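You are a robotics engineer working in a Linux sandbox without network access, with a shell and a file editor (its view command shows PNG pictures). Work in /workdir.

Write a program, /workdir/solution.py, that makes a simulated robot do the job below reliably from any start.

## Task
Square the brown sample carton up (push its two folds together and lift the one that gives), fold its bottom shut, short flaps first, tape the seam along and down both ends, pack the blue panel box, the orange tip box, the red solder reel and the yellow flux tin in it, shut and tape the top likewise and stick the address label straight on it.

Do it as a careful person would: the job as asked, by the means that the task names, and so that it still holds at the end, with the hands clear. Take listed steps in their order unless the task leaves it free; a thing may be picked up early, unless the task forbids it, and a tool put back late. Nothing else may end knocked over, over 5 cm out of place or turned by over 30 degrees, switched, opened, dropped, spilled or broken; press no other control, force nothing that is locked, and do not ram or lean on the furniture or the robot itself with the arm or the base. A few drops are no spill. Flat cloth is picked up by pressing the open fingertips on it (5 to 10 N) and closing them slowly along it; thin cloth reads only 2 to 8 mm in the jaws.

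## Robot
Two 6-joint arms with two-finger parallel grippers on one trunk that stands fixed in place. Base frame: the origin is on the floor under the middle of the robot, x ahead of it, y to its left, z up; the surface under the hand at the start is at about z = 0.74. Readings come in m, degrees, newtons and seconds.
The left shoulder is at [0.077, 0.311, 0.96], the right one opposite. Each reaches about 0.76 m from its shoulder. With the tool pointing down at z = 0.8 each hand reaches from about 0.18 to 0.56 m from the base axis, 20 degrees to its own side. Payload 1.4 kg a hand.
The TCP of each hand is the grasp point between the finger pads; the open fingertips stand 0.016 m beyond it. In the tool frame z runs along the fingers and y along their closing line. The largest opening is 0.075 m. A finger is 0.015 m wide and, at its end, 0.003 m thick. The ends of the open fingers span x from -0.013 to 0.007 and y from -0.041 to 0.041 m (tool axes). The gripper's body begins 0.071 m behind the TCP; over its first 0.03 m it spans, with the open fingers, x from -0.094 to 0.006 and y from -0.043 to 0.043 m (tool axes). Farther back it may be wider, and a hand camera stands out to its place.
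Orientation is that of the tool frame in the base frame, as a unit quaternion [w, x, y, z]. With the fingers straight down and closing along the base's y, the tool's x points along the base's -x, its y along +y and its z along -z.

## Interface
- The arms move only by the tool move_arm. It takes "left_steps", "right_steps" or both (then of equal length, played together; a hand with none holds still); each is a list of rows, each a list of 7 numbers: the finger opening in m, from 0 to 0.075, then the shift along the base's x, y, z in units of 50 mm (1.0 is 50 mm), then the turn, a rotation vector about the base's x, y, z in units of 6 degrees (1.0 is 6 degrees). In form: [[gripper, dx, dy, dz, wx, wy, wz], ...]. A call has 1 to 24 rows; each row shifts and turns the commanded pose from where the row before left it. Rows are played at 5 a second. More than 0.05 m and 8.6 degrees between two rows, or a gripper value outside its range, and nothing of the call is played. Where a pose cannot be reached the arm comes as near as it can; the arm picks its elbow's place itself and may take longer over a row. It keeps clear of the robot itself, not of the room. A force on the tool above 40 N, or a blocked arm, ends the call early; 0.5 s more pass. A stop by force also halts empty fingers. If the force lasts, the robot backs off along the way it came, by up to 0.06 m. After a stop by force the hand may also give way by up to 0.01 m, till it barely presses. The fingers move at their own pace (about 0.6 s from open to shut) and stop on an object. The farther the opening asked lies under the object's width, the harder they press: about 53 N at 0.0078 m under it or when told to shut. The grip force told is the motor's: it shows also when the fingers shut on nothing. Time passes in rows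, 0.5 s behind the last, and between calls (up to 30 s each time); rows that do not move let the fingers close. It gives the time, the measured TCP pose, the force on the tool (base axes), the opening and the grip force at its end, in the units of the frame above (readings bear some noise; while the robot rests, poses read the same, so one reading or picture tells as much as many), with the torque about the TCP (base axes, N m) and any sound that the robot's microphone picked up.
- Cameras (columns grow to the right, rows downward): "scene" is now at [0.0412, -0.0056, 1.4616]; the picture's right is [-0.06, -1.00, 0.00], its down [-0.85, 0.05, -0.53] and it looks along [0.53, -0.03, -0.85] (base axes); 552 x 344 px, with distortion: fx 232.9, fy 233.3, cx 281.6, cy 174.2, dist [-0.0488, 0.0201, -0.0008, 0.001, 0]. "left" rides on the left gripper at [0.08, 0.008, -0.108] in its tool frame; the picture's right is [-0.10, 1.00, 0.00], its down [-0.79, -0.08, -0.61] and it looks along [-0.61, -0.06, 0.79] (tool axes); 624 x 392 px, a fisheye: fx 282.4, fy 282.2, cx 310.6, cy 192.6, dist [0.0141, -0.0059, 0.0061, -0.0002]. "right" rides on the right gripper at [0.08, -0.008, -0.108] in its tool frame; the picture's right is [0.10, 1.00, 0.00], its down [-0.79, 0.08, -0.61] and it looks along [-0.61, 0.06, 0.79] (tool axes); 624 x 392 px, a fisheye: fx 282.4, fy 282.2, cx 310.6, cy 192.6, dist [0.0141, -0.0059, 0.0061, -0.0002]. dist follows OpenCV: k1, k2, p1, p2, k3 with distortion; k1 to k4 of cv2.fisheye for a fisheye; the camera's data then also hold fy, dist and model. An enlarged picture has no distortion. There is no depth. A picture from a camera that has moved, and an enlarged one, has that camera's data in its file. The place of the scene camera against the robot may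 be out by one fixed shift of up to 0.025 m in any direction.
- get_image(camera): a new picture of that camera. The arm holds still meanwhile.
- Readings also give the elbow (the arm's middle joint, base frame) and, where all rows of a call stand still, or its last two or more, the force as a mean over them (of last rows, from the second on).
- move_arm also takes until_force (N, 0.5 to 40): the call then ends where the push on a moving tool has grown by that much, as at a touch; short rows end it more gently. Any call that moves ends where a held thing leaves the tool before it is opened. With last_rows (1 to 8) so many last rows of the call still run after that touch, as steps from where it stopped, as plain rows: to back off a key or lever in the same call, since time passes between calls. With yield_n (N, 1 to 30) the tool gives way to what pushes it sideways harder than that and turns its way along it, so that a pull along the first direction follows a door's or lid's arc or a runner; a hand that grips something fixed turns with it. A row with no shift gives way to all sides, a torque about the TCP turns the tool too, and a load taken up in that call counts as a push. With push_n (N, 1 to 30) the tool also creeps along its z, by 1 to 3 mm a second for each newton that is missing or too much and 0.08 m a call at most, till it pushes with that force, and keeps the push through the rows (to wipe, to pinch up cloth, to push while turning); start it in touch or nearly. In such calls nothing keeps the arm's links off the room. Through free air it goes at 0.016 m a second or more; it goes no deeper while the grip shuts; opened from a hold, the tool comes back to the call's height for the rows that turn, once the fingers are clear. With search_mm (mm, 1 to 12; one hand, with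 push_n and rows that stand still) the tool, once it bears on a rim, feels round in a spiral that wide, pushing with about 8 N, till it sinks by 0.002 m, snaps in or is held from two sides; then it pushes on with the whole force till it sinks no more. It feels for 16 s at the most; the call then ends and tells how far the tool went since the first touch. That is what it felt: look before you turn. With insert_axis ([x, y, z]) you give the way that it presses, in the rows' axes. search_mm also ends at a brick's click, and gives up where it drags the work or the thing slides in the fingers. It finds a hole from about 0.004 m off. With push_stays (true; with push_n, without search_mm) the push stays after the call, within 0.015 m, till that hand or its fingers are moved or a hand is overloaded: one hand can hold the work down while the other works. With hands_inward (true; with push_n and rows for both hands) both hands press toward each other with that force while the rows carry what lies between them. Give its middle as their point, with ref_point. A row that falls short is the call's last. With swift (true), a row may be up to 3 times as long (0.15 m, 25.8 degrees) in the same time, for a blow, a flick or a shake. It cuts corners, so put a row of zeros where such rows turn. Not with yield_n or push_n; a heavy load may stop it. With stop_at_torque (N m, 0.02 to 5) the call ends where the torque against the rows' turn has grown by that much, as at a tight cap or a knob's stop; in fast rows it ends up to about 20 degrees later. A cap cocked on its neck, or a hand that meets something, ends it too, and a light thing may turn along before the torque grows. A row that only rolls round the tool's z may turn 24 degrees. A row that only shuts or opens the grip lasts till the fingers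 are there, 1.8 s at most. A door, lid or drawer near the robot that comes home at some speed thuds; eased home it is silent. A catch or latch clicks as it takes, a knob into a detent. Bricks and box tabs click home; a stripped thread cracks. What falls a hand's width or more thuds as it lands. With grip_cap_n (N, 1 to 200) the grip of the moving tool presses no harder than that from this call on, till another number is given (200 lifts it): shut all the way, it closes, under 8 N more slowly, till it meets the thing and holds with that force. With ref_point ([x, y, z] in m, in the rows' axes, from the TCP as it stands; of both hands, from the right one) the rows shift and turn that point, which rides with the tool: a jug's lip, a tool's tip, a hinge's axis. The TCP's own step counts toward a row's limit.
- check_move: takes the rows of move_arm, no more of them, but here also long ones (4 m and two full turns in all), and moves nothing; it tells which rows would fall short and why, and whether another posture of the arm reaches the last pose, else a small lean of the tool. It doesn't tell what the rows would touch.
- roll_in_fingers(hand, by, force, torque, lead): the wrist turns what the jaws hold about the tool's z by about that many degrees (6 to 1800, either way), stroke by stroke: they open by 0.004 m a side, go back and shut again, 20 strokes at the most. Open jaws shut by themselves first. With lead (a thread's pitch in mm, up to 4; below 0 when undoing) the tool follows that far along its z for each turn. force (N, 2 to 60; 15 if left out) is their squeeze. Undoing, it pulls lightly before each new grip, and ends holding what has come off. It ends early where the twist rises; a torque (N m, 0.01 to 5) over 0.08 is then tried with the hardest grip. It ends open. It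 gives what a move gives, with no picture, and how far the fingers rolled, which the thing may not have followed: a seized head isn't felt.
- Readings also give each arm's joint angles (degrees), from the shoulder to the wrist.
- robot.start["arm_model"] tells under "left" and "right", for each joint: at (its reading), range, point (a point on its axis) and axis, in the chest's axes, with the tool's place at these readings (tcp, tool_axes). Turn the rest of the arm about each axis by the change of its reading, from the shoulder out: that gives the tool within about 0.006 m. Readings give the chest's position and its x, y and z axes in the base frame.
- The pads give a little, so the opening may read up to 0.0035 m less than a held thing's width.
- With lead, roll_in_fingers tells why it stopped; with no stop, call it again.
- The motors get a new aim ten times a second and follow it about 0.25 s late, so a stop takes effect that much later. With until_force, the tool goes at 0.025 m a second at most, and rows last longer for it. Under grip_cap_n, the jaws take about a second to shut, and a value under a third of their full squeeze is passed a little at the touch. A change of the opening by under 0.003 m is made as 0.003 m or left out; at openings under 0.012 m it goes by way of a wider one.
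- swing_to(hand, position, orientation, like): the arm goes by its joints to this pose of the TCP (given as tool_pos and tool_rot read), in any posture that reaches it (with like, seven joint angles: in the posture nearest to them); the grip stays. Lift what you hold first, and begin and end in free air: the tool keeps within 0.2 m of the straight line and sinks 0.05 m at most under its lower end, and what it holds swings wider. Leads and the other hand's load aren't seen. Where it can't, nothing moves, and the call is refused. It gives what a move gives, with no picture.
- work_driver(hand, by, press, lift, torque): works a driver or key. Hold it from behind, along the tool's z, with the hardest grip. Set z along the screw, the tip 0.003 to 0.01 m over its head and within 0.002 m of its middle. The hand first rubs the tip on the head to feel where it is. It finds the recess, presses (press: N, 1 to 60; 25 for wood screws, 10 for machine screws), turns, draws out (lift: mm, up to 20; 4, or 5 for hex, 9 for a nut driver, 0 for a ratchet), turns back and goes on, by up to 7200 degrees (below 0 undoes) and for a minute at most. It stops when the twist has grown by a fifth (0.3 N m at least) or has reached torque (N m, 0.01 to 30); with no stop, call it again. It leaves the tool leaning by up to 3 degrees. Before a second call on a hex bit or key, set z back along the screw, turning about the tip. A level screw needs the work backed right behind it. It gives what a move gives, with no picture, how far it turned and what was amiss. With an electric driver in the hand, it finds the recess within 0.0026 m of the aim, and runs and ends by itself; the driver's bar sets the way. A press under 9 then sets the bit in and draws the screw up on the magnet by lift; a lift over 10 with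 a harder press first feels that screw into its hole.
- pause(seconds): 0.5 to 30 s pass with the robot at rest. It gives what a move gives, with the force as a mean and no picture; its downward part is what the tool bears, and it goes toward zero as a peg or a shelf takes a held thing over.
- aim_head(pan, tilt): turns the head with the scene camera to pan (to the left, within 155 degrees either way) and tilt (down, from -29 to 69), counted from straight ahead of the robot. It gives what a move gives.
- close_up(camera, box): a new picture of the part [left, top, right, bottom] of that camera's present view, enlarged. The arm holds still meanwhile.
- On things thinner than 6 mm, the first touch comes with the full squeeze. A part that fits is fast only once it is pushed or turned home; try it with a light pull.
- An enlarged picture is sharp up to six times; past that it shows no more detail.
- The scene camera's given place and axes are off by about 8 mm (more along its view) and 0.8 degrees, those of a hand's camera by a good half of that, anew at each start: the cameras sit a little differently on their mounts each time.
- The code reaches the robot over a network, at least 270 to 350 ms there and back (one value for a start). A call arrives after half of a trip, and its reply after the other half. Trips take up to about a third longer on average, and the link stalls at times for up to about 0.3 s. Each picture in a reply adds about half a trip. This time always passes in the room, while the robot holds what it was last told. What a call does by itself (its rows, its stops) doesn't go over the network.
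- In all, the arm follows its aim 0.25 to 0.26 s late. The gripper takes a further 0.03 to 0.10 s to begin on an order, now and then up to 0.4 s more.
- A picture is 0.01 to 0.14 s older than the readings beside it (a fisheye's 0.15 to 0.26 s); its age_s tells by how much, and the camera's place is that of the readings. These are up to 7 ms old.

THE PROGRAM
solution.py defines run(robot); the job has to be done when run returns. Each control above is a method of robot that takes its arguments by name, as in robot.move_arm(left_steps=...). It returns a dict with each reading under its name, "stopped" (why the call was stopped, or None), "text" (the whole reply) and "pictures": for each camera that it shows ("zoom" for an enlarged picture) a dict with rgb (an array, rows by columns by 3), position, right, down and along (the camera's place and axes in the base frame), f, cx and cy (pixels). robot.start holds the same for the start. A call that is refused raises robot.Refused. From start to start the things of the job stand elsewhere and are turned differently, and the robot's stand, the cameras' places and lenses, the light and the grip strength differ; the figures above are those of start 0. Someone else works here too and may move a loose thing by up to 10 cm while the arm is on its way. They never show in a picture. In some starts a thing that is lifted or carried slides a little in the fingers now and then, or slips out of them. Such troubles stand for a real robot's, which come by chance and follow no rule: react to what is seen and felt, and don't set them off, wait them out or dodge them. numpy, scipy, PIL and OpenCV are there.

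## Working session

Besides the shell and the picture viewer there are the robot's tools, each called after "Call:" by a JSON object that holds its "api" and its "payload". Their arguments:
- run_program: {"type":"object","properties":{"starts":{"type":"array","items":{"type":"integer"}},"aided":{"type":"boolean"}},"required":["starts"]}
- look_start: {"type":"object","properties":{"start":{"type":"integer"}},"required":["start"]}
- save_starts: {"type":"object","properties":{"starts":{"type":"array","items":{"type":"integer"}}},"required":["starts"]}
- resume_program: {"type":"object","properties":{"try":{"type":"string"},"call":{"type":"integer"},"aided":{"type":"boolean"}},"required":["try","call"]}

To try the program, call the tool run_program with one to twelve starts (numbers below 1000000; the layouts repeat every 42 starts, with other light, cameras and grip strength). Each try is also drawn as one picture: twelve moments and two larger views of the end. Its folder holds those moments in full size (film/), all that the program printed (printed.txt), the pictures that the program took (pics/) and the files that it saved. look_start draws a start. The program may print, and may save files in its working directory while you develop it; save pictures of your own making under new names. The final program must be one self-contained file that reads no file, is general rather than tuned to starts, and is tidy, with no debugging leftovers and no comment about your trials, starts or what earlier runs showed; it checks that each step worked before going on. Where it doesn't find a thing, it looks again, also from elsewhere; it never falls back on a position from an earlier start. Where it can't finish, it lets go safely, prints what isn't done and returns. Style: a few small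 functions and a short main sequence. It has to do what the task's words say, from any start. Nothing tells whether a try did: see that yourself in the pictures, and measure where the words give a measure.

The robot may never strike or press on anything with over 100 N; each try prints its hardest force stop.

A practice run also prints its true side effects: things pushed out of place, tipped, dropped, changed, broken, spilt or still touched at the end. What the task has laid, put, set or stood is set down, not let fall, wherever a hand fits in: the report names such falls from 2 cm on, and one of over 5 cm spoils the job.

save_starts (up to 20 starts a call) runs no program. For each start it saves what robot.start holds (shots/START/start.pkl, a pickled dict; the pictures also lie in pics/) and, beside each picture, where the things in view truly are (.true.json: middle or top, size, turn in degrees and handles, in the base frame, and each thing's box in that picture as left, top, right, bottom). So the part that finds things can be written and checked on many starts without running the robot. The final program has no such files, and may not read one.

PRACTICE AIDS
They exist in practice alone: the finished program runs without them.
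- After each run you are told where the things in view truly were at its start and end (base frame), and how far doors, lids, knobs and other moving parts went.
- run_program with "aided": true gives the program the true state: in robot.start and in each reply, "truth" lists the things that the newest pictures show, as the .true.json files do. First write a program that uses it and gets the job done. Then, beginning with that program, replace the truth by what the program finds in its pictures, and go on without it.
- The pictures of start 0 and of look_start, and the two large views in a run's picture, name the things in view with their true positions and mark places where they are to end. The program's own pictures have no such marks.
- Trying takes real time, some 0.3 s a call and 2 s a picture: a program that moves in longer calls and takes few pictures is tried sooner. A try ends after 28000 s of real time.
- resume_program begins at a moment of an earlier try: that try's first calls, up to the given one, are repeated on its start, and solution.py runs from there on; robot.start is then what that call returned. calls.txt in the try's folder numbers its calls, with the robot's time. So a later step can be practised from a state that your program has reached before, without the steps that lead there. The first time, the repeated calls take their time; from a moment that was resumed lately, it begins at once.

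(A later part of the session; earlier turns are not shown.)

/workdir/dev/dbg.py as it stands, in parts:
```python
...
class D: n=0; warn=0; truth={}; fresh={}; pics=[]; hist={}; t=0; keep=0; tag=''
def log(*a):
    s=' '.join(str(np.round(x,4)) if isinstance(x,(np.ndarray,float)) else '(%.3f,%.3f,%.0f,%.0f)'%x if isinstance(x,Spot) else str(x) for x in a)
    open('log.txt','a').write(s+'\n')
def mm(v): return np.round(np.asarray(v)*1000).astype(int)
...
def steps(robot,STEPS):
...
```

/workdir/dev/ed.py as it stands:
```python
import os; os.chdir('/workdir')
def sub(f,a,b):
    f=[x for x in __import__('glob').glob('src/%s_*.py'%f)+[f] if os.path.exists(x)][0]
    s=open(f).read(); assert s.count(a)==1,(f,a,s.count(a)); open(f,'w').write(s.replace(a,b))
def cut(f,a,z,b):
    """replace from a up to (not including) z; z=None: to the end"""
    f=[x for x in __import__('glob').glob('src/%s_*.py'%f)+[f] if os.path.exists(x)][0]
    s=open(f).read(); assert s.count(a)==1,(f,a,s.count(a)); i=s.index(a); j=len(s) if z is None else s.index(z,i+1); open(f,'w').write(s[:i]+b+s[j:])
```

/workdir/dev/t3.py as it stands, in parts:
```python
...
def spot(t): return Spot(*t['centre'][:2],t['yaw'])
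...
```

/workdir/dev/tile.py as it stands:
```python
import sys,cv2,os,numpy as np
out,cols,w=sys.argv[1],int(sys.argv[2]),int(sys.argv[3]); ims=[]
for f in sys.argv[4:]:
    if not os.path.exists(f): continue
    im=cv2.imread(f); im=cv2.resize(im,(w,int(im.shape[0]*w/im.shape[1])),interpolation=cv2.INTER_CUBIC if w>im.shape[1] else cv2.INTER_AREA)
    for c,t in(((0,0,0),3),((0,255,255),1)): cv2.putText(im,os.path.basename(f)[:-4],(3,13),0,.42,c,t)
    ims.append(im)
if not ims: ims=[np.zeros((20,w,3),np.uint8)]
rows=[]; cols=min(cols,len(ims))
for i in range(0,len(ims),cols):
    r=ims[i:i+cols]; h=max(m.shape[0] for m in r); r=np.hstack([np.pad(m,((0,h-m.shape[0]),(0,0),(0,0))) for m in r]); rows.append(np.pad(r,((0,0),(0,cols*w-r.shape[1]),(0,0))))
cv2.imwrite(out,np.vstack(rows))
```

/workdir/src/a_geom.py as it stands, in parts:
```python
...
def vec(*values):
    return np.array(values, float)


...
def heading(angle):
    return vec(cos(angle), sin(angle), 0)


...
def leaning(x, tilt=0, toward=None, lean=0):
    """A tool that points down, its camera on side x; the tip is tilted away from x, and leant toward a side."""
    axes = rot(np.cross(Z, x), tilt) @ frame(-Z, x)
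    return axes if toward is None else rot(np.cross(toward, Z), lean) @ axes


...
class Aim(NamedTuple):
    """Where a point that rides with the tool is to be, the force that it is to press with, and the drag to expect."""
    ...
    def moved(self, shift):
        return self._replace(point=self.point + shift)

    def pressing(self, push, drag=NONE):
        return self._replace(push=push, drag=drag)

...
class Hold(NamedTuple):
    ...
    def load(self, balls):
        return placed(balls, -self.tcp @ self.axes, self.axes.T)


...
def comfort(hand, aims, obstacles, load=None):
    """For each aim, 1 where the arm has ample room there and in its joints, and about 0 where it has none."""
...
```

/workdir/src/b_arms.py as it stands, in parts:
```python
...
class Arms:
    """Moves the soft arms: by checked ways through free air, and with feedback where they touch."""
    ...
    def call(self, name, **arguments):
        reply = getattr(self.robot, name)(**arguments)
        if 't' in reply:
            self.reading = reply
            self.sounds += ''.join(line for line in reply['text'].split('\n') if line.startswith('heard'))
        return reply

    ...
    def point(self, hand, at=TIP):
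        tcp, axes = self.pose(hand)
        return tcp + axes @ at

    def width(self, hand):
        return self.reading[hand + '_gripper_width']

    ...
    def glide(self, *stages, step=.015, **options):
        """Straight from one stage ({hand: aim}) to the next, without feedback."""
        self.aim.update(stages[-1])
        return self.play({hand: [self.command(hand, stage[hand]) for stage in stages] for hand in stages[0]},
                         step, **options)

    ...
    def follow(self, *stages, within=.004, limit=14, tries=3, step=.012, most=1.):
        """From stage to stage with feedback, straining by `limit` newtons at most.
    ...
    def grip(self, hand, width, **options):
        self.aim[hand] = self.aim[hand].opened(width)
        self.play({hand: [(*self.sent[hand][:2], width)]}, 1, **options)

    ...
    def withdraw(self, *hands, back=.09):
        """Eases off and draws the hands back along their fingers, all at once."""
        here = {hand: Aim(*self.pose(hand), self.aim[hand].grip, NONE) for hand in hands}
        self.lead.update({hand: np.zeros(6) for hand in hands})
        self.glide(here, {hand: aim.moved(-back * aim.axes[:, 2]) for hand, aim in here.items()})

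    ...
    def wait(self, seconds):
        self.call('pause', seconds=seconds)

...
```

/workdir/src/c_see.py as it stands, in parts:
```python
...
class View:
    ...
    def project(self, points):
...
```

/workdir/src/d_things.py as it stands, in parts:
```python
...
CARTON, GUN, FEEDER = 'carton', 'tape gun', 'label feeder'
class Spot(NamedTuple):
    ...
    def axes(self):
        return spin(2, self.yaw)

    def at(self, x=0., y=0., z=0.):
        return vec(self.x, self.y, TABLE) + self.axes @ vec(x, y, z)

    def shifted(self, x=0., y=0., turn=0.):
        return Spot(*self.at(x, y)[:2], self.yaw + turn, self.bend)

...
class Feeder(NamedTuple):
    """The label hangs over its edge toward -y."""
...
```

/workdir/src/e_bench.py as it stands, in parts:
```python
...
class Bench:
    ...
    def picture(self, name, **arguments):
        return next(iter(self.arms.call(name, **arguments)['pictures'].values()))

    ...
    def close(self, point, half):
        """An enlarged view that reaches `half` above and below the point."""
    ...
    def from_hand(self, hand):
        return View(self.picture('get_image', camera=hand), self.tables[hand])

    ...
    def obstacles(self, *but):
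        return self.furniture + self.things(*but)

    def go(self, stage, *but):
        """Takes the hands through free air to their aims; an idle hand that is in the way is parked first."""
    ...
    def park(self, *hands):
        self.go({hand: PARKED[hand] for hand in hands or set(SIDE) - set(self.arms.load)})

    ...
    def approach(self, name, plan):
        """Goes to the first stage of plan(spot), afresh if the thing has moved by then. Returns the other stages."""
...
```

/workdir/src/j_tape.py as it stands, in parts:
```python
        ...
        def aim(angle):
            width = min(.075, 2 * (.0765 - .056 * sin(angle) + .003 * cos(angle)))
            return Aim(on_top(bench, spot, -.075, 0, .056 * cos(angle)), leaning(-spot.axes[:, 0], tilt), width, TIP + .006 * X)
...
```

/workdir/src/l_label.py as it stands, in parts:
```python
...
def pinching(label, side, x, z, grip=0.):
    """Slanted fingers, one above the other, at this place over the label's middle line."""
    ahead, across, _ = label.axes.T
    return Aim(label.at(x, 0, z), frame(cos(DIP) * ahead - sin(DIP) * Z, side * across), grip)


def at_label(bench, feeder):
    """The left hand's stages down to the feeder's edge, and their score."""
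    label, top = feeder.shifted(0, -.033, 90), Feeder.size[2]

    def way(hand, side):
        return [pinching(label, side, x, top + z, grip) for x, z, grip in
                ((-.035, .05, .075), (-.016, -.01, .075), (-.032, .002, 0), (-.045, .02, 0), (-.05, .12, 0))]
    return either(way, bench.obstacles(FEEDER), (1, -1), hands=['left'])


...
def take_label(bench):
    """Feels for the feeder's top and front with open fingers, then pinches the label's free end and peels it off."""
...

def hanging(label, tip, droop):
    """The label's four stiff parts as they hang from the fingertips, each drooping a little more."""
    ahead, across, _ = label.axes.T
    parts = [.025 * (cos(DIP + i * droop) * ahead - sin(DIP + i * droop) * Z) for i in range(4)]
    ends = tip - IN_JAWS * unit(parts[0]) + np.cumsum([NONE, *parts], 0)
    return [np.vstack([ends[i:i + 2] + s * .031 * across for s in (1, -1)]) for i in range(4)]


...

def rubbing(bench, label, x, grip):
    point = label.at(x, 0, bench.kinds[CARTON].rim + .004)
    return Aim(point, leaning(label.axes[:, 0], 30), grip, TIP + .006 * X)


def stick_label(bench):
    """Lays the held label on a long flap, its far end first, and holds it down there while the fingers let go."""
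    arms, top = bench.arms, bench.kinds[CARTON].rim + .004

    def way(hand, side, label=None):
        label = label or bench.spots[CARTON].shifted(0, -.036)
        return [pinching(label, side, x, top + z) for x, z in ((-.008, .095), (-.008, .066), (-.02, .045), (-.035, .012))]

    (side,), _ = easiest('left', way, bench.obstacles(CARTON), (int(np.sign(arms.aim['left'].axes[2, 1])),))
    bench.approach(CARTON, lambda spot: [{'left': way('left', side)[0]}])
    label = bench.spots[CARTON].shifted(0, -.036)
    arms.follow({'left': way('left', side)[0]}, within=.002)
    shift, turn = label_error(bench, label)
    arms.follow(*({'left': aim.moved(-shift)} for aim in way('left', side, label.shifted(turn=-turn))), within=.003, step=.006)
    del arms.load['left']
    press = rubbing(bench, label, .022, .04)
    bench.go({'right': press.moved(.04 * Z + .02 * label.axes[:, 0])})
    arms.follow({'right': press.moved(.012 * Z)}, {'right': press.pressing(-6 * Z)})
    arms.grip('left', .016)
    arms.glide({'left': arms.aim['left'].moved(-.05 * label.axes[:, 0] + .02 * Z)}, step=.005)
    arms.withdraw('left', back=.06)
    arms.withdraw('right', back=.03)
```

View /workdir/view/t.png

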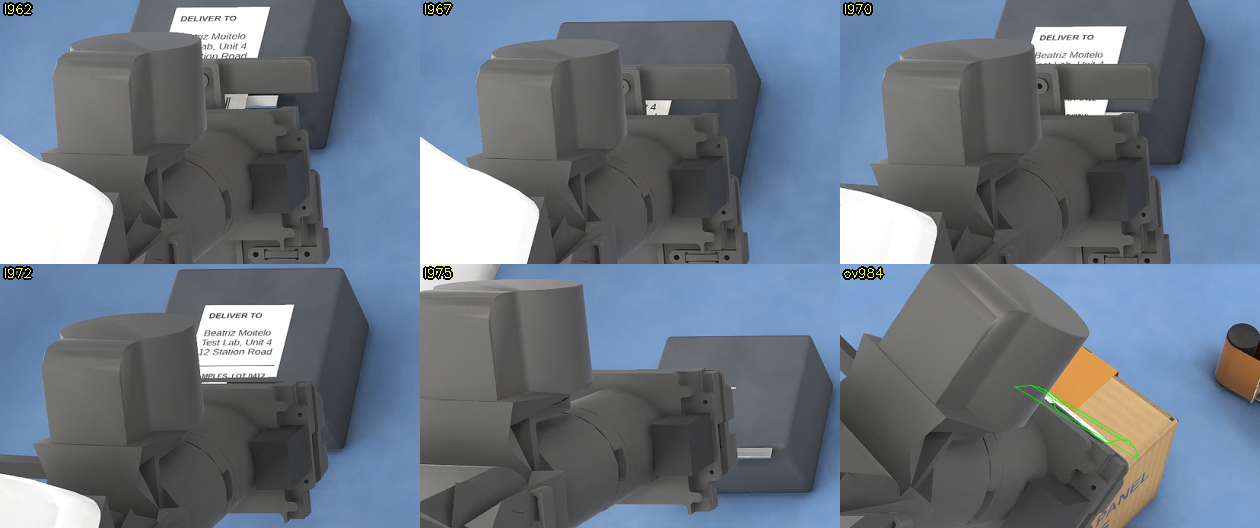

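```bash
cd /workdir && python3 - <<'E'
exec(open('/workdir/dev/ed.py').read())
cut('l','def hanging','def rubbing','')
sub('l',"(1, -1), hands=['left'])","(-1, 1), hands=['left'])")
cut('l','def stick_label',None,'''def stick_label(bench):
    """Lays the held label on a long flap, its far end first, and holds it down there while the fingers let go."""
    arms, top = bench.arms, bench.kinds[CARTON].rim + .004
    side = np.sign(arms.aim['left'].axes[:, 0] @ np.cross(Z, arms.aim['left'].axes[:, 2]))

    def plan(spot):
        return [{'left': pinching(spot.shifted(0, -.036), side, x, top + z)}
                for x, z in ((-.008, .11), (-.008, .085), (-.008, .066), (-.02, .045), (-.035, .012))]

    arms.follow(*bench.approach(CARTON, plan), within=.003, step=.006)
    del arms.load['left']
    label = bench.spots[CARTON].shifted(0, -.036)
    press = rubbing(bench, label, .022, .04)
    bench.go({'right': press.moved(.04 * Z + .02 * label.axes[:, 0])})
    arms.follow({'right': press.moved(.012 * Z)}, {'right': press.pressing(-6 * Z)})
    arms.grip('left', .016)
    arms.glide({'left': arms.aim['left'].moved(-.05 * label.axes[:, 0] + .02 * Z)}, step=.005)
    arms.withdraw('left', back=.06)
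    arms.withdraw('right', back=.03)
''')
E
cat > dev/x4.py <<'E'
def lab(b,tag,p=None):
    a=b.arms
    if D.side:
        x,y=D.side; a.call('close_up',camera='right',box=[x-90,y-60,x+90,y+60]); cv2.imwrite('s%d.png'%D.n,a.reading['pictures']['zoom']['rgb'][...,::-1] if 'pictures' in a.reading and 'zoom' in a.reading['pictures'] else np.zeros((9,9,3)))
    b.close(b.arms.point('left') if p is None else p,.085); cv2.imwrite('l%d.png'%D.n,b.detail.picture['rgb'][...,::-1]); t=D.fresh.get('address label',{}); A=a.aim['left']
    log('#%d'%D.n,tag,'L',mm(a.point('left')),'e',mm(a.point('left')-A.point),np.round(a.reading['left_ft_force']).astype(int),'w',a.width('left'),'|',t.get('centre'),t.get('yaw'),t.get('tilt'),t.get('foot_top_z'))
D.side=None
def sideview(b,p):
    v=b.from_hand('right'); x,y=v.project(p).astype(int); r=b.picture('close_up',camera='right',box=[int(x-66),int(y-44),int(x+66),int(y+44)]); cv2.imwrite('s%d.png'%D.n,r['rgb'][...,::-1])
_gr=Arms.grip
def gr(a,h,w,**k):
    if D.tag=='take':
        for w in (.05,.03,.015,0):
            _gr(a,h,w); a.wait(.5); sideview(D.b,D.b.spots[FEEDER].at(0,-.065,.08)); lab(D.b,'grip')
    else: _gr(a,h,w,**k); lab(D.b,'grip')
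Arms.grip=gr
def take(b):
    b.kinds[FEEDER]=Feeder(); p=b.spots[FEEDER].at(0,-.065,.08)
    A=max([Aim(p+vec(dx,-.17,dz),leaning(heading(az),tl)) for dx in(0,-.03) for dz in(0,.03) for az in(-90,-100) for tl in(45,55)],key=lambda A:comfort('right',[A],b.obstacles())[0])
    b.go({'right':A}); take_label(b); lab(b,'up'); b.park('right')
def stick(b):
    _g=Arms.glide
    def g(a,*S,**k):
        r=_g(a,*S,**k); lab(b,'glide '+list(S[0])[0],b.spots[CARTON].at(0,-.03,.12)); return r
    Arms.glide=g
    stick_label(b); Arms.glide=_g; b.park(); lab(b,'end',b.spots[CARTON].at(0,-.03,.1)); log(b.spots[CARTON])
def run(robot):
    steps(robot,[('tape2',0),('take',take),('stick',stick)])
E
dev/res "096_start1:tape2" dev/x4.py
```

```text
runs/096_start1 tape2 call 945
18:12:36
```

Call:
{"api": "resume_program", "payload": {"try": "096_start1", "call": 945, "aided": true}}

```text
start 1: the program ran to its end; ended at 2032 s after 73 calls; force stops 0; side effects: none; picture: runs/099_start1/film.png
truly, at the start (base frame, m): blue panel box middle [0.692, 0.183, 0.759], turned -10.0 degrees; brown sample carton inside top [0.463, 0.144, 0.818], turned -92.0 degrees; orange tip box middle [0.599, -0.431, 0.752], turned -138.0 degrees; red solder reel middle [0.619, 0.311, 0.756], turned 157.0 degrees; yellow flux tin middle [0.443, -0.392, 0.755], turned 170.0 degrees; address label middle [0.448, 0.335, 0.815], turned -90.0 degrees; brown sample carton back bottom flap middle [0.414, -0.005, 0.751], turned to 0.0 degrees (shut 90.0, open 0.0); brown sample carton back wall middle [0.501, -0.007, 0.751], turned to 178.0 degrees (shut 90.0, open 0.0); brown sample carton front bottom flap middle [0.419, 0.145, 0.742], turned to 0.0 degrees (shut 90.0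, open 0.0); brown sample carton left bottom flap middle [0.424, 0.18, 0.748], turned to 0.0 degrees (shut 90.0, open 0.0); label feeder middle [0.481, 0.335, 0.777], turned -90.0 degrees; brown sample carton back top flap middle [0.587, -0.01, 0.751], turned to 0.0 degrees (shut 90.0, open 0.0); red tape gun middle [0.519, -0.256, 0.769], turned 10.0 degrees; brown sample carton left wall middle [0.506, 0.178, 0.748], turned to 2.0 degrees (shut 90.0, open 0.0); brown sample carton front top flap middle [0.592, 0.14, 0.742], turned to 0.0 degrees (shut 90.0, open 0.0)
truly, at the end (base frame, m): brown sample carton middle [0.487, 0.039, 0.79], turned -45.0 degrees; address label middle [0.409, -0.038, 0.841], turned -135.0 degrees; label feeder middle [0.481, 0.335, 0.777], turned -90.0 degrees; red tape gun middle [0.519, -0.363, 0.769], turned 93.0 degrees; brown sample carton left wall middle [0.354, 0.063, 0.79], turned to 89.6 degrees (shut 90.0, open 0.0); brown sample carton back wall middle [0.38, -0.071, 0.79], turned to 90.4 degrees (shut 90.0, open 0.0); brown sample carton left top flap middle [0.381, 0.036, 0.834], turned to 89.8 degrees (shut 90.0, open 0.0); brown sample carton back top flap middle [0.406, -0.044, 0.838], turned to 90.1 degrees (shut 90.0, open 0.0); brown sample carton right top flap middle [0.486, -0.068, 0.834], turned to 89.8 degrees (shut 90.0, open 0.0)
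truly, parts that move: brown sample carton back bottom flap turns from 90 (shut) to 0 (open) degrees: 0 at the start, 0 to 0 on the way, 0 at the end; brown sample carton back wall turns from 90 (shut) to 0 (open) degrees: 178 at the start, 90.4 to 178 on the way, 90.4 at the end; brown sample carton front bottom flap turns from 90 (shut) to 0 (open) degrees: 0 at the start, 0 to 0 on the way, 0 at the end; brown sample carton left bottom flap turns from 90 (shut) to 0 (open) degrees: 0 at the start, 0 to 89.7 on the way, 89.7 at the end; brown sample carton back top flap turns from 90 (shut) to 0 (open) degrees: 0 at the start, 0 to 90.2 on the way, 90.1 at the end; brown sample carton left wall turns from 90 (shut) to 0 (open) degrees: 2 at the start, 2 to 89.6 on the way, 89.6 at the end; brown sample carton front top flap turns from 90 (shut) to 0 (open) degrees: 0 at the start, 0 to 90.1 on the way, 90.1 at the end; brown sample carton left top flap turns from 90 (shut) to 0 (open) degrees: 89.9 at the start, 89.8 to 89.9 on the way, 89.8 at the end
```

```bash
cd /workdir && dev/lg 099 - 70; ls runs/099*/ | tr '\n' ' '
```

```text
runs/099_start1
#949 t=1929 find feeder (0.480,0.333,-90,0) m0.14 err -1,-2,0
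#964 grip L [418 333 812] e [0 0 0] [0 -1 0] w 0.0496 | [0.448, 0.335, 0.815] -90.0 0 [0.814, 0.816]
#969 grip L [417 333 811] e [-1 0 0] [-1 -1 0] w 0.0296 | [0.448, 0.335, 0.815] -90.0 0 [0.814, 0.816]
#974 grip L [414 333 808] e [-4 0 -3] [-1 0 0] w 0.0148 | [0.448, 0.335, 0.815] -90.0 0 [0.815, 0.816]
#979 grip L [425 334 825] e [7 1 13] [-4 0 5] | [0.459, 0.336, 0.826] -91.0 0 [0.815, 0.837]
#982 up L [402 332 928] e [2 -1 -1] [1 -1 -2] | [0.424, 0.335, 0.9] -90.0 51 [0.862, 0.938]
== take call 984 t=1979
#986 t=1983 find carton (0.436,-0.018,-44,90) m0.01 err 2,-1,1 tilt 90 btf=90 ftf=90 ltf=89 lw=89 rtf=89
#988 glide left L [407 -42 934] e [3 -4 5] [0 1 0] | [0.424, -0.055, 0.902] -135.0 52 [0.863, 0.942]
#990 glide left L [403 -38 926] e [0 -1 -3] [1 -1 0] | [0.42, -0.052, 0.894] -135.0 53 [0.854, 0.933]
#992 glide left L [404 -37 913] e [0 1 3] [0 0 0] | [0.42, -0.051, 0.881] -135.0 52 [0.841, 0.92]
#994 glide left L [394 -31 890] e [-1 -1 1] [2 -1 0] | [0.418, -0.05, 0.869] -135.0 34 [0.84, 0.897]
#996 glide left L [387 -20 860] e [2 -1 4] [0 1 2] | [0.413, -0.042, 0.854] -135.0 6 [0.84, 0.869]
#998 glide left L [385 -20 856] e [1 -1 0] [0 1 2] | [0.412, -0.042, 0.852] -135.0 1 [0.84, 0.865]
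#1001 glide right L [386 -19 856] e [1 -1 0] [1 -1 0] | [0.412, -0.042, 0.852] -135.0 2 [0.84, 0.864]
#1003 glide right L [386 -19 856] e [1 -1 0] [1 0 0] | [0.412, -0.042, 0.852] -135.0 2 [0.84, 0.864]
#1005 glide right L [386 -19 856] e [1 -1 0] [0 -1 0] | [0.412, -0.042, 0.852] -135.0 2 [0.84, 0.864]
#1007 glide right L [385 -19 856] e [1 -1 0] [1 -1 0] | [0.412, -0.042, 0.852] -135.0 1 [0.84, 0.864]
#1009 grip L [385 -19 856] e [1 0 0] [1 0 1] w 0.0163 | [0.41, -0.04, 0.848] -135.0 0 [0.84, 0.857]
#1011 glide left L [345 19 872] e [-3 3 -4] [1 -1 1] w 0.0163 | [0.409, -0.038, 0.841] -135.0 0 [0.84, 0.841]
#1013 glide left L [319 44 919] e [11 -11 -8] [0 -1 -1] w 0.0163 | [0.409, -0.038, 0.841] -135.0 0 [0.84, 0.841]
#1015 glide right L [319 44 919] e [11 -11 -8] [0 0 0] w 0.0163 | [0.409, -0.038, 0.841] -135.0 0 [0.84, 0.841]
#1018 end L [252 396 994] e [2 -4 4] [0 -1 0] | [0.409, -0.038, 0.841] -135.0 0 [0.84, 0.841]
(0.436,-0.018,-44,90)
== stick call 1018 t=2032
real 151 sim 2032 calls 1018
calls.txt film film.png l1001.png l1003.png l1005.png l1007.png l1009.png l1011.png l1013.png l1015.png l1018.png l964.png l969.png l974.png l979.png l982.png l988.png l990.png l992.png l994.png l996.png l998.png log.txt pics pics.pkl printed.txt s963.png s968.png s973.png s978.png solution.py state.pkl 
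```

```bash
cd /workdir && R=runs/099_start1; python3 dev/tile.py view/t.png 4 340 $R/s{963,968,973,978}.png $R/l{998,1007,1011,1018}.png
```

```text
(no output)
```

View /workdir/view/t.png

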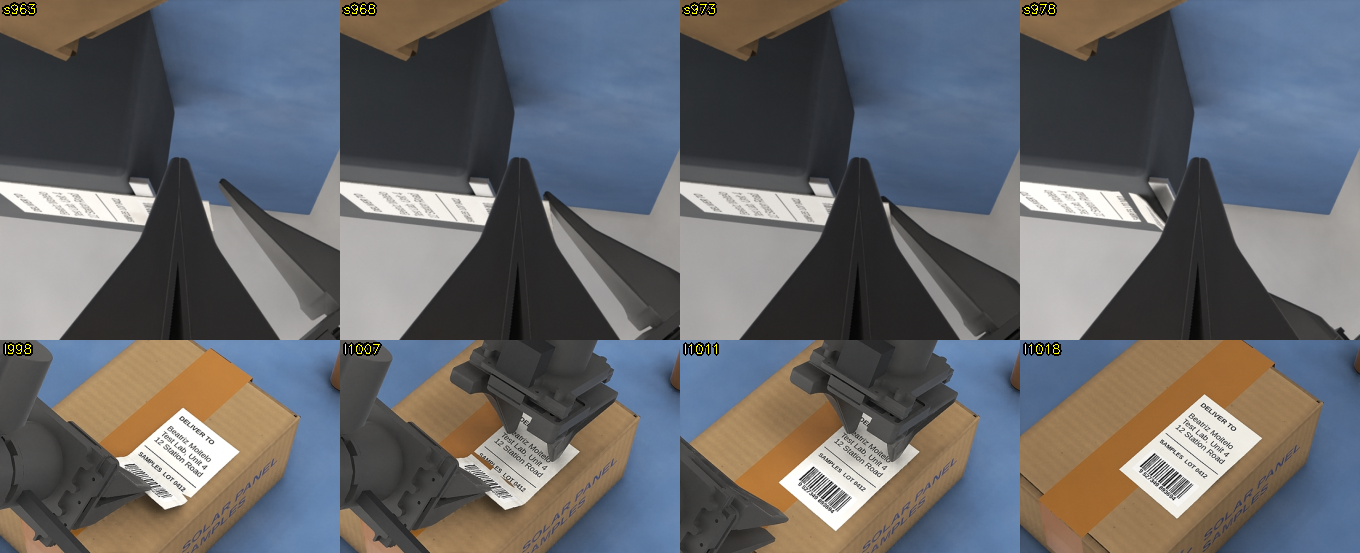

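```bash
cd /workdir && cat src/k_pack.py src/h_flaps.py && sed -n '/^def pinched/,/^def bring/p' src/g_carry.py && cat dev/x3.py
```

```text
# ---------------------------------------------------------------- packing

GRASP = TIP - vec(.003, 0, .012)                        # where the middle of a held item is
# How far past the carton's middle each item goes, and the tool's tilt there. The tall box keeps clear of the flaps' arcs.
SLOTS = {'blue panel box': (.014, 6), 'red solder reel': (.068, 24), 'yellow flux tin': (.068, 24),
         'orange tip box': (.04, 15)}


def packing_list(bench):
    """Each item with its hand and its row in the carton: 1 is the far one, -1 the near one."""
    from_left = sorted(SLOTS, key=lambda name: -bench.spots[name].y)
    return [(name, hand, row) for hand, names in zip(SIDE, (from_left[:2], from_left[2:]))
            for name, row in zip(sorted(names, key=list(SLOTS).index), (1, -1))]


def grasping(hand, name, spot, obstacles):
    """The easiest stages from above the item to around it, and their score."""
    def way(hand, turn, more, lean):
        x = heading(spot.yaw + turn) if kind.period else spin(2, turn) @ -out
        aim = Aim(spot.at(z=.02 + lean / 4000), leaning(x, SLOTS[name][1] + more, out, lean), min(.075, kind.size[1] + .03), GRASP)
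        return [aim.moved(.06 * (Z - aim.axes[:, 2])), aim.moved(.022 * (Z - aim.axes[:, 2])), aim]

    kind, out = ITEMS[name], outward(hand, spot.at())
    return either(way, obstacles, (0, 180) if kind.period else (0, 25, -25, 50, -50, 80, -80),
                  (0, 10, -10, 20, -20), (0, 8, 400 * kind.size[2]), hands=[hand])


def bring_within_reach(bench, hand, name):
    """Drags the item till the hand can take it."""
    def ease(spot):
        return np.clip(grasping(hand, name, spot, bench.obstacles(name))[1], -.3, .8)

    def worth(shift):
        end = spot._replace(x=spot.x + shift[0], y=spot.y + shift[1])
        room = bench.room(spot.at(z=.01) + np.outer((.4, .7, 1), shift), name) - kind.size[0] / 2
        return ease(end) - shift @ outward(hand, spot.at()) - 2 * norm(shift) - 9 * (room < .005 or not bench.holds(end))

    kind = ITEMS[name]
    for _ in range(3):
        spot = bench.spots[name]
        if ease(spot) > .4:
            return
        shift = max((length * heading(way) for length in (.04, .07, .11) for way in range(0, 360, 30)), key=worth)
        drag(bench, name, vec(0, 0, kind.size[2]) - .005 * unit(shift) @ spot.axes, shift, 6)


def carried(aim, start, end):
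    """The aim, moved along with a thing that goes from one spot to another."""
    turn = end.axes @ start.axes.T
    return aim._replace(point=end.at() + turn @ (aim.point - start.at()), axes=turn @ aim.axes)


def holds_item(bench, hand):
    return bench.arms.width(hand) > .015


def pick(bench, hand, name):
    """Lifts the item. Returns where it lay, and the hand's aims on the way down to it."""
    arms = bench.arms
    for _ in range(5):
        bench.park()
        bench.find(name)
        bring_within_reach(bench, hand, name)
        spot = bench.spots[name]
        above, near, at = (stage[hand] for stage in grasping(hand, name, spot, bench.obstacles(name))[0])
        bench.go({hand: above})
        arms.follow({hand: near}, within=.003)
        seen = bench.match(name, bench.from_hand(hand), [spot])
        if seen and seen.apart(spot) < .035:
            across = unit(at.axes[:, 1] * vec(1, 1, 0))
            between = Spot(*(spot.at() + across * (across @ (seen.at() - spot.at())))[:2], seen.yaw)
            arms.follow(*({hand: carried(aim, spot, between)} for aim in (near, at)), within=.003, limit=6, tries=2)
            arms.grip(hand, 0, grip_cap_n=25)
            arms.wait(1)
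            if holds_item(bench, hand):
                arms.load[hand] = np.r_[GRASP, ITEMS[name].size[0] / 2][None]
                arms.glide({hand: at.moved(.08 * Z).opened(0)})
                del bench.spots[name]
                return spot, [above, near, at]
        arms.let_go(hand, .075)
    raise Trouble('the %s cannot be gripped' % name)


def set_down(bench, hand, aims):
    """Lowers the held item through the aims till it rests, and comes back the same way. False if it was lost."""
    arms = bench.arms
    *way, last = ({hand: aim.opened(0)} for aim in aims)
    bench.go(way[0])
    held = holds_item(bench, hand) and arms.follow(*way, tries=2, limit=7)
    if held:
        arms.glide({hand: last[hand].pressing(-3 * Z)}, step=.005)
    held = held and holds_item(bench, hand)
    width = min(.075, arms.width(hand) + .012)
    arms.let_go(hand, width, .03)
    arms.grip(hand, width, grip_cap_n=200)
    del arms.load[hand]
    arms.glide(*({hand: stage[hand].opened(width)} for stage in way[1::-1]))
    return held


def clear_behind(bench):
    """Moves aside the items that the carton would hide or shield at its work spot."""
    def ease(spot):
        sight = beads(spot.at(), bench.whole.origin, ITEMS[name].size[1] / 2, 40)
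        seen = .5 + min(box.gap(sight).min() for box in carton) / .1
        return min(seen, grasping(hand, name, spot, bench.obstacles(name, CARTON) + carton)[1], .8)

    def worth(goal):
        reach = comfort(hand, [carried(aim, start, goal) for aim in aims], bench.obstacles()).min()
        return min(ease(goal), reach) + 3 * min(bench.room(goal.at(z=.01)[None]), .1) - .5 * norm(goal.at() - start.at())

    for name, hand, _ in packing_list(bench):
        carton = Standing(UPRIGHT, 'short').boxes(work_spot(bench, -90)._replace(bend=-45))
        if abs(bench.spots[name].y) < .2 and ease(bench.spots[name]) < .4:
            start, aims = pick(bench, hand, name)
            goals = [Spot(x, y, start.yaw + angle_of(*outward(hand, vec(x, y, 0))[:2]) - angle_of(*outward(hand, start.at())[:2]))
                     for x in np.arange(.3, .7, .04) for y in SIDE[hand] * np.arange(.14, .52, .04)]
            goal = max(filter(bench.holds, goals), key=worth)
            set_down(bench, hand, [carried(aim, start, goal) for aim in aims])
            bench.spots[name] = goal
            bench.park()
            bench.find(name)


def placing(bench, hand, name, row, spot):
    """The stages from above the carton to its floor."""
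    def way(hand, more_tilt, more_lean):
        def aim(height, early, across):
            axes = leaning(side.axes[:, 0], tilt + early * more_tilt, away, 9 * row * across + early * more_lean)
            return Aim(side.at(-past, 0, height) + .028 * row * across * away, axes, 0., GRASP)
        return [aim(.225, 1, 0), aim(.13, .6, 0), aim(.08, .15, .7), aim(.045, 0, 1), aim(.026, 0, 1)]

    side, (past, tilt) = facing(spot, hand), SLOTS[name]
    away = -SIDE[hand] * side.axes[:, 1]
    return way(hand, *easiest(hand, way, bench.obstacles(CARTON), (0, 12, 24), (10, 18, 26))[0])


def lies_in_carton(bench, hand, name):
    """Whether the camera of the hand above the carton sees the item's colour in it."""
    view = bench.from_hand(hand)
    return view.share([bench.spots[CARTON].block(LENGTH, WIDTH, .04).corners()], ITEMS[name].colour.split()[0]) > .01


def pack(bench):
    splay(bench)
    for name, hand, row in packing_list(bench):
        for _ in range(3):
            spot, _ = pick(bench, hand, name)
            above, *aims = placing(bench, hand, name, row, bench.spots[CARTON])
            bench.go({hand: above})
            done = set_down(bench, hand, placing(bench, hand, name, row, bench.find(CARTON)))
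            if lies_in_carton(bench, hand, name) or done:
                break
            bench.spots[name] = spot
        else:
            raise Trouble('the %s is not in the carton' % name)
    bench.park()
    bench.find(CARTON)


# ---------------------------------------------------------------- folding the flaps

def facing(spot, hand):
    """The spot, turned by right angles till its x points to this hand's side."""
    return spot._replace(yaw=90 * SIDE[hand] + wrap(spot.yaw, 90))


def fold(bench, yaw, plan):
    """Folds two opposite flaps at once, so that the carton stays put, and holds them till their creases have set."""
    arms = bench.arms
    for _ in range(3):
        bring(bench, yaw)
        *stages, last = bench.approach(CARTON, plan)
        done = arms.follow(*stages, within=.006, tries=4, limit=16, most=.03) and arms.follow(last, limit=11, most=.012)
        arms.wait(20 if done else .5)
        arms.withdraw(*SIDE, back=.11)
        if done:
            return
        bench.find(CARTON)
    raise Trouble('the flaps do not fold')


def splay(bench):
    """Bends the short flaps outward, to make room for the grippers."""
    def plan(spot):
        def way(hand, turn, tilt):
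            def aim(angle, off=0.):
                flap = side.axes @ spin(1, angle)
                point = side.at(.112, 0, UPRIGHT) + flap @ vec(-.002 - off, 0, .055)
                return touching(point, leaning(heading(side.yaw + SIDE[hand] * turn), tilt), flap[:, 0])
            side = facing(spot, hand)
            return [aim(0, .025).moved(.05 * Z), aim(0, .025), *map(aim, range(0, 81, 10))]
        return together(way, bench.obstacles(CARTON), (0, 12, 24), (20, 28))[0]

    fold(bench, -90, plan)
    bench.spots[CARTON] = bench.spots[CARTON]._replace(bend=-45)
    bench.find(CARTON)


def fold_short(bench):
    """Folds the short flaps far in, so that they spring back to about level."""
    def plan(spot):
        def way(hand, turn):
            def aim(angle, off=0.):
                flap, radius = side.axes @ spin(1, -angle), np.interp(angle, (15, 75, 110), (.054, .05, .058))
                point = flap @ vec(.002 + off, 0, radius) if angle > 0 else FLAP * flap[:, 2] + side.axes @ vec(.002 + off, 0, -.021)
                axes = leaning(heading(side.yaw + SIDE[hand] * turn), min(42, 168 - angle))
                return touching(side.at(.112, 0, bench.kinds[CARTON].rim) + point, axes, -flap[:, 0])
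            side, first = facing(spot, hand), -60 * (spot.bend < -15)
            return [aim(first, .025).moved(.05 * Z), aim(first, .025), *map(aim, range(first, last + 1, 10))]
        return together(way, bench.obstacles(CARTON) + bench.kinds[CARTON].boxes(spot)[3:], (0, 12, 24))[0]

    last = 150 if bench.kinds[CARTON].rim == BOTTOM_UP else 140     # at the top they meet the packed items
    fold(bench, -90, plan)
    bench.kinds[CARTON] = bench.kinds[CARTON]._replace(pair='long')
    bench.spots[CARTON] = bench.spots[CARTON]._replace(bend=0)
    bench.find(CARTON)


def fold_long(bench):
    """Each hand's upper finger folds a long flap; the lower one meets the wall, so that neither flap gets far ahead."""
    def plan(spot):
        def way(hand, tilt):
            def aim(gap, up, lean=54):
                axes = rot(out, -SIDE[hand] * tilt) @ leaning(SIDE[hand] * side.axes[:, 1], 0, -out, lean)
                return Aim(side.at(WIDTH / 2 + gap - .066 * cos(lean), 0, bench.kinds[CARTON].rim + up), axes, .066,
                           TIP + vec(-.003, .033 * np.sign(axes[2, 1]), 0))
            side = facing(spot, hand)
            out = side.axes[:, 0]
            return [aim(.07, .1), aim(.064, .053), *(aim(*place) for place in np.linspace((.039, .055), (.011, .049), 5)),
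                    *(aim(.004, *place) for place in np.linspace((.044, 54), (.003, 42), 6))]
        return together(way, bench.obstacles(CARTON), (0, 15, -15, 30))[0]

    fold(bench, 0, plan)
    bench.spots[CARTON] = bench.spots[CARTON]._replace(bend=52)
    bench.find(CARTON)
def pinched(bench, path, half, force):
    """Stages that carry the carton between two fingertips.

    path lists their middle, the way from left to right, and how far the hands are swung about it.
    """
    def way(hand, lean, tilt, roll):
        def aim(middle, azimuth, swing=0., off=0.):
            inward, away = SIDE[hand] * heading(azimuth), heading(azimuth + 90)
            axes = rot(np.cross(away, Z), tilt + swing) @ leaning(heading(180 + SIDE[hand] * roll), 0, inward, lean)
            return touching(middle - (half + off) * inward, axes, inward).pressing(force * inward * (off == 0))
        return [aim(*path[0], off=.04).moved(.03 * Z), aim(*path[0], off=.012), *(aim(*place) for place in path),
                aim(*path[-1], off=.012), aim(*path[-1], off=.04).moved(.03 * Z)]
    return together(way, bench.obstacles(CARTON), (30, 24), (0, 15, -15, 30, -30, 45, -45), (50, 42, 65))


def carry(bench, plan):
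    arms = bench.arms
    near, *path, off, above = bench.approach(CARTON, lambda spot: plan(spot)[0])
    arms.follow(near)
    if arms.stroke(*path):
        arms.follow(path[-1], limit=5, tries=4)         # the soft arms trail behind a heavy carton
        arms.lead = {hand: np.zeros(6) for hand in SIDE}
        arms.stroke(off, above)


def tip_over(bench, depth, height, y, z, kind):
    """Lifts the carton by the point (y, z) of its end walls, swings its top away by a quarter turn, and sets it down."""
    def plan(spot):
        start, end = spot.at(0, y, z), goal.at(0, z - height / 2, depth / 2 - y)
        top = TABLE + np.hypot(depth / 2 - y, max(z, height - z)) + .016
        path = [(start + part * (end - start) + rise * (top - start[2] - part * (end - start)[2]) * Z,
                 spot.yaw + part * (goal.yaw - spot.yaw), swing)
                for part, rise, swing in ((0, 0, 30), (0, .5, 18), (.2, 1, 0), (.6, 1, -15), (1, 1, -30), (1, .4, -30), (1, 0, -30))]
        return pinched(bench, path, LENGTH / 2, 6)

    goal = work_spot(bench, -90)
    carry(bench, plan)
    bench.kinds[CARTON], bench.spots[CARTON] = kind, goal
    bench.find(CARTON)


def turn_over(bench):
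    bring(bench, -90)
    tip_over(bench, WIDTH, LYING.size[1], -.045, .113, LYING)
    tip_over(bench, LYING.size[1], WIDTH, -.024, WIDTH / 2, Standing(UPRIGHT, 'short'))


def stand_up(bench):
    """Scoops up the near upper flap, carries the carton by it, and tips it over its far lower edge at the work spot."""
    def plan(spot):
        def way(hand, first, skew, last, offset):
            def aim(pitch, slope, width=0., part=0., lift=0.):
                bend = (slope - pitch) * (width == 0) + 4 * part * (width > 0)
                body = spot.toward(goal, part).axes @ spin(0, -pitch)
                foot = (1 - part) * spot.at(0, .123, lift) + part * goal.at(0, -WIDTH / 2, lift)
                axes = body @ spin(0, pitch - slope) @ spin(2, -SIDE[hand] * skew) @ frame(Y, -SIDE[hand] * X)
                edge = foot + body @ vec(-SIDE[hand] * offset, -BOTTOM_UP - FLAP * cos(bend), .155 + FLAP * sin(bend))
                return Aim(edge, axes, width, vec(0, -SIDE[hand] * width / 2 * (1 - part), -.022))

            start = aim(0, first, .062).opened(.075)
            scoop = [aim(part * first, first, width) for part, width in ((.2, .06), (.5, .04), (.75, .022), (.85, 0))]
            carried = [aim(slope - 4, slope, 0, part, .014) for part, slope in np.linspace((0, first), (1, last), 6)]
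            return [start.moved(-.07 * start.axes[:, 2]), start, *scoop, aim(first - 19, first), *carried,
                    aim(last - 6, last, 0, 1), aim(last, last, .014, 1), aim(90, last, .035, 1)]
        return either(way, bench.obstacles(CARTON), (20, 30, 40, 50), (20, 30, 10), (84, 78, 72), (0, .04))[0]

    arms, goal = bench.arms, work_spot(bench, -90)
    for _ in range(4):
        bench.park()
        stages = bench.approach(CARTON, plan)
        hand, = stages[0]
        arms.follow(stages[0])
        arms.glide(*stages[1:5], step=.008)
        arms.wait(.5)
        if arms.width(hand) > .001 and arms.glide(*stages[5:], step=.01):
            bench.kinds[CARTON], bench.spots[CARTON] = Standing(BOTTOM_UP, 'short'), goal
        arms.let_go(hand, .04)
        bench.find(CARTON)
        if isinstance(bench.kinds[CARTON], Standing):
            return
    raise Trouble('the carton cannot be stood up')


def bring(bench, yaw):
def aside(b): b.home=b.spots[GUN]; move_gun(b,gun_rest(b)); b.park(); b.find(CARTON)
def run(robot):
    steps(robot,[('aside',aside),('square',square_up),('stand',stand_up),('short',lambda b: fold_short(b,147)),('turn',lambda b: bring(b,-40)),('long',fold_long),('strip',lay_strip),('peek',peek)])
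```

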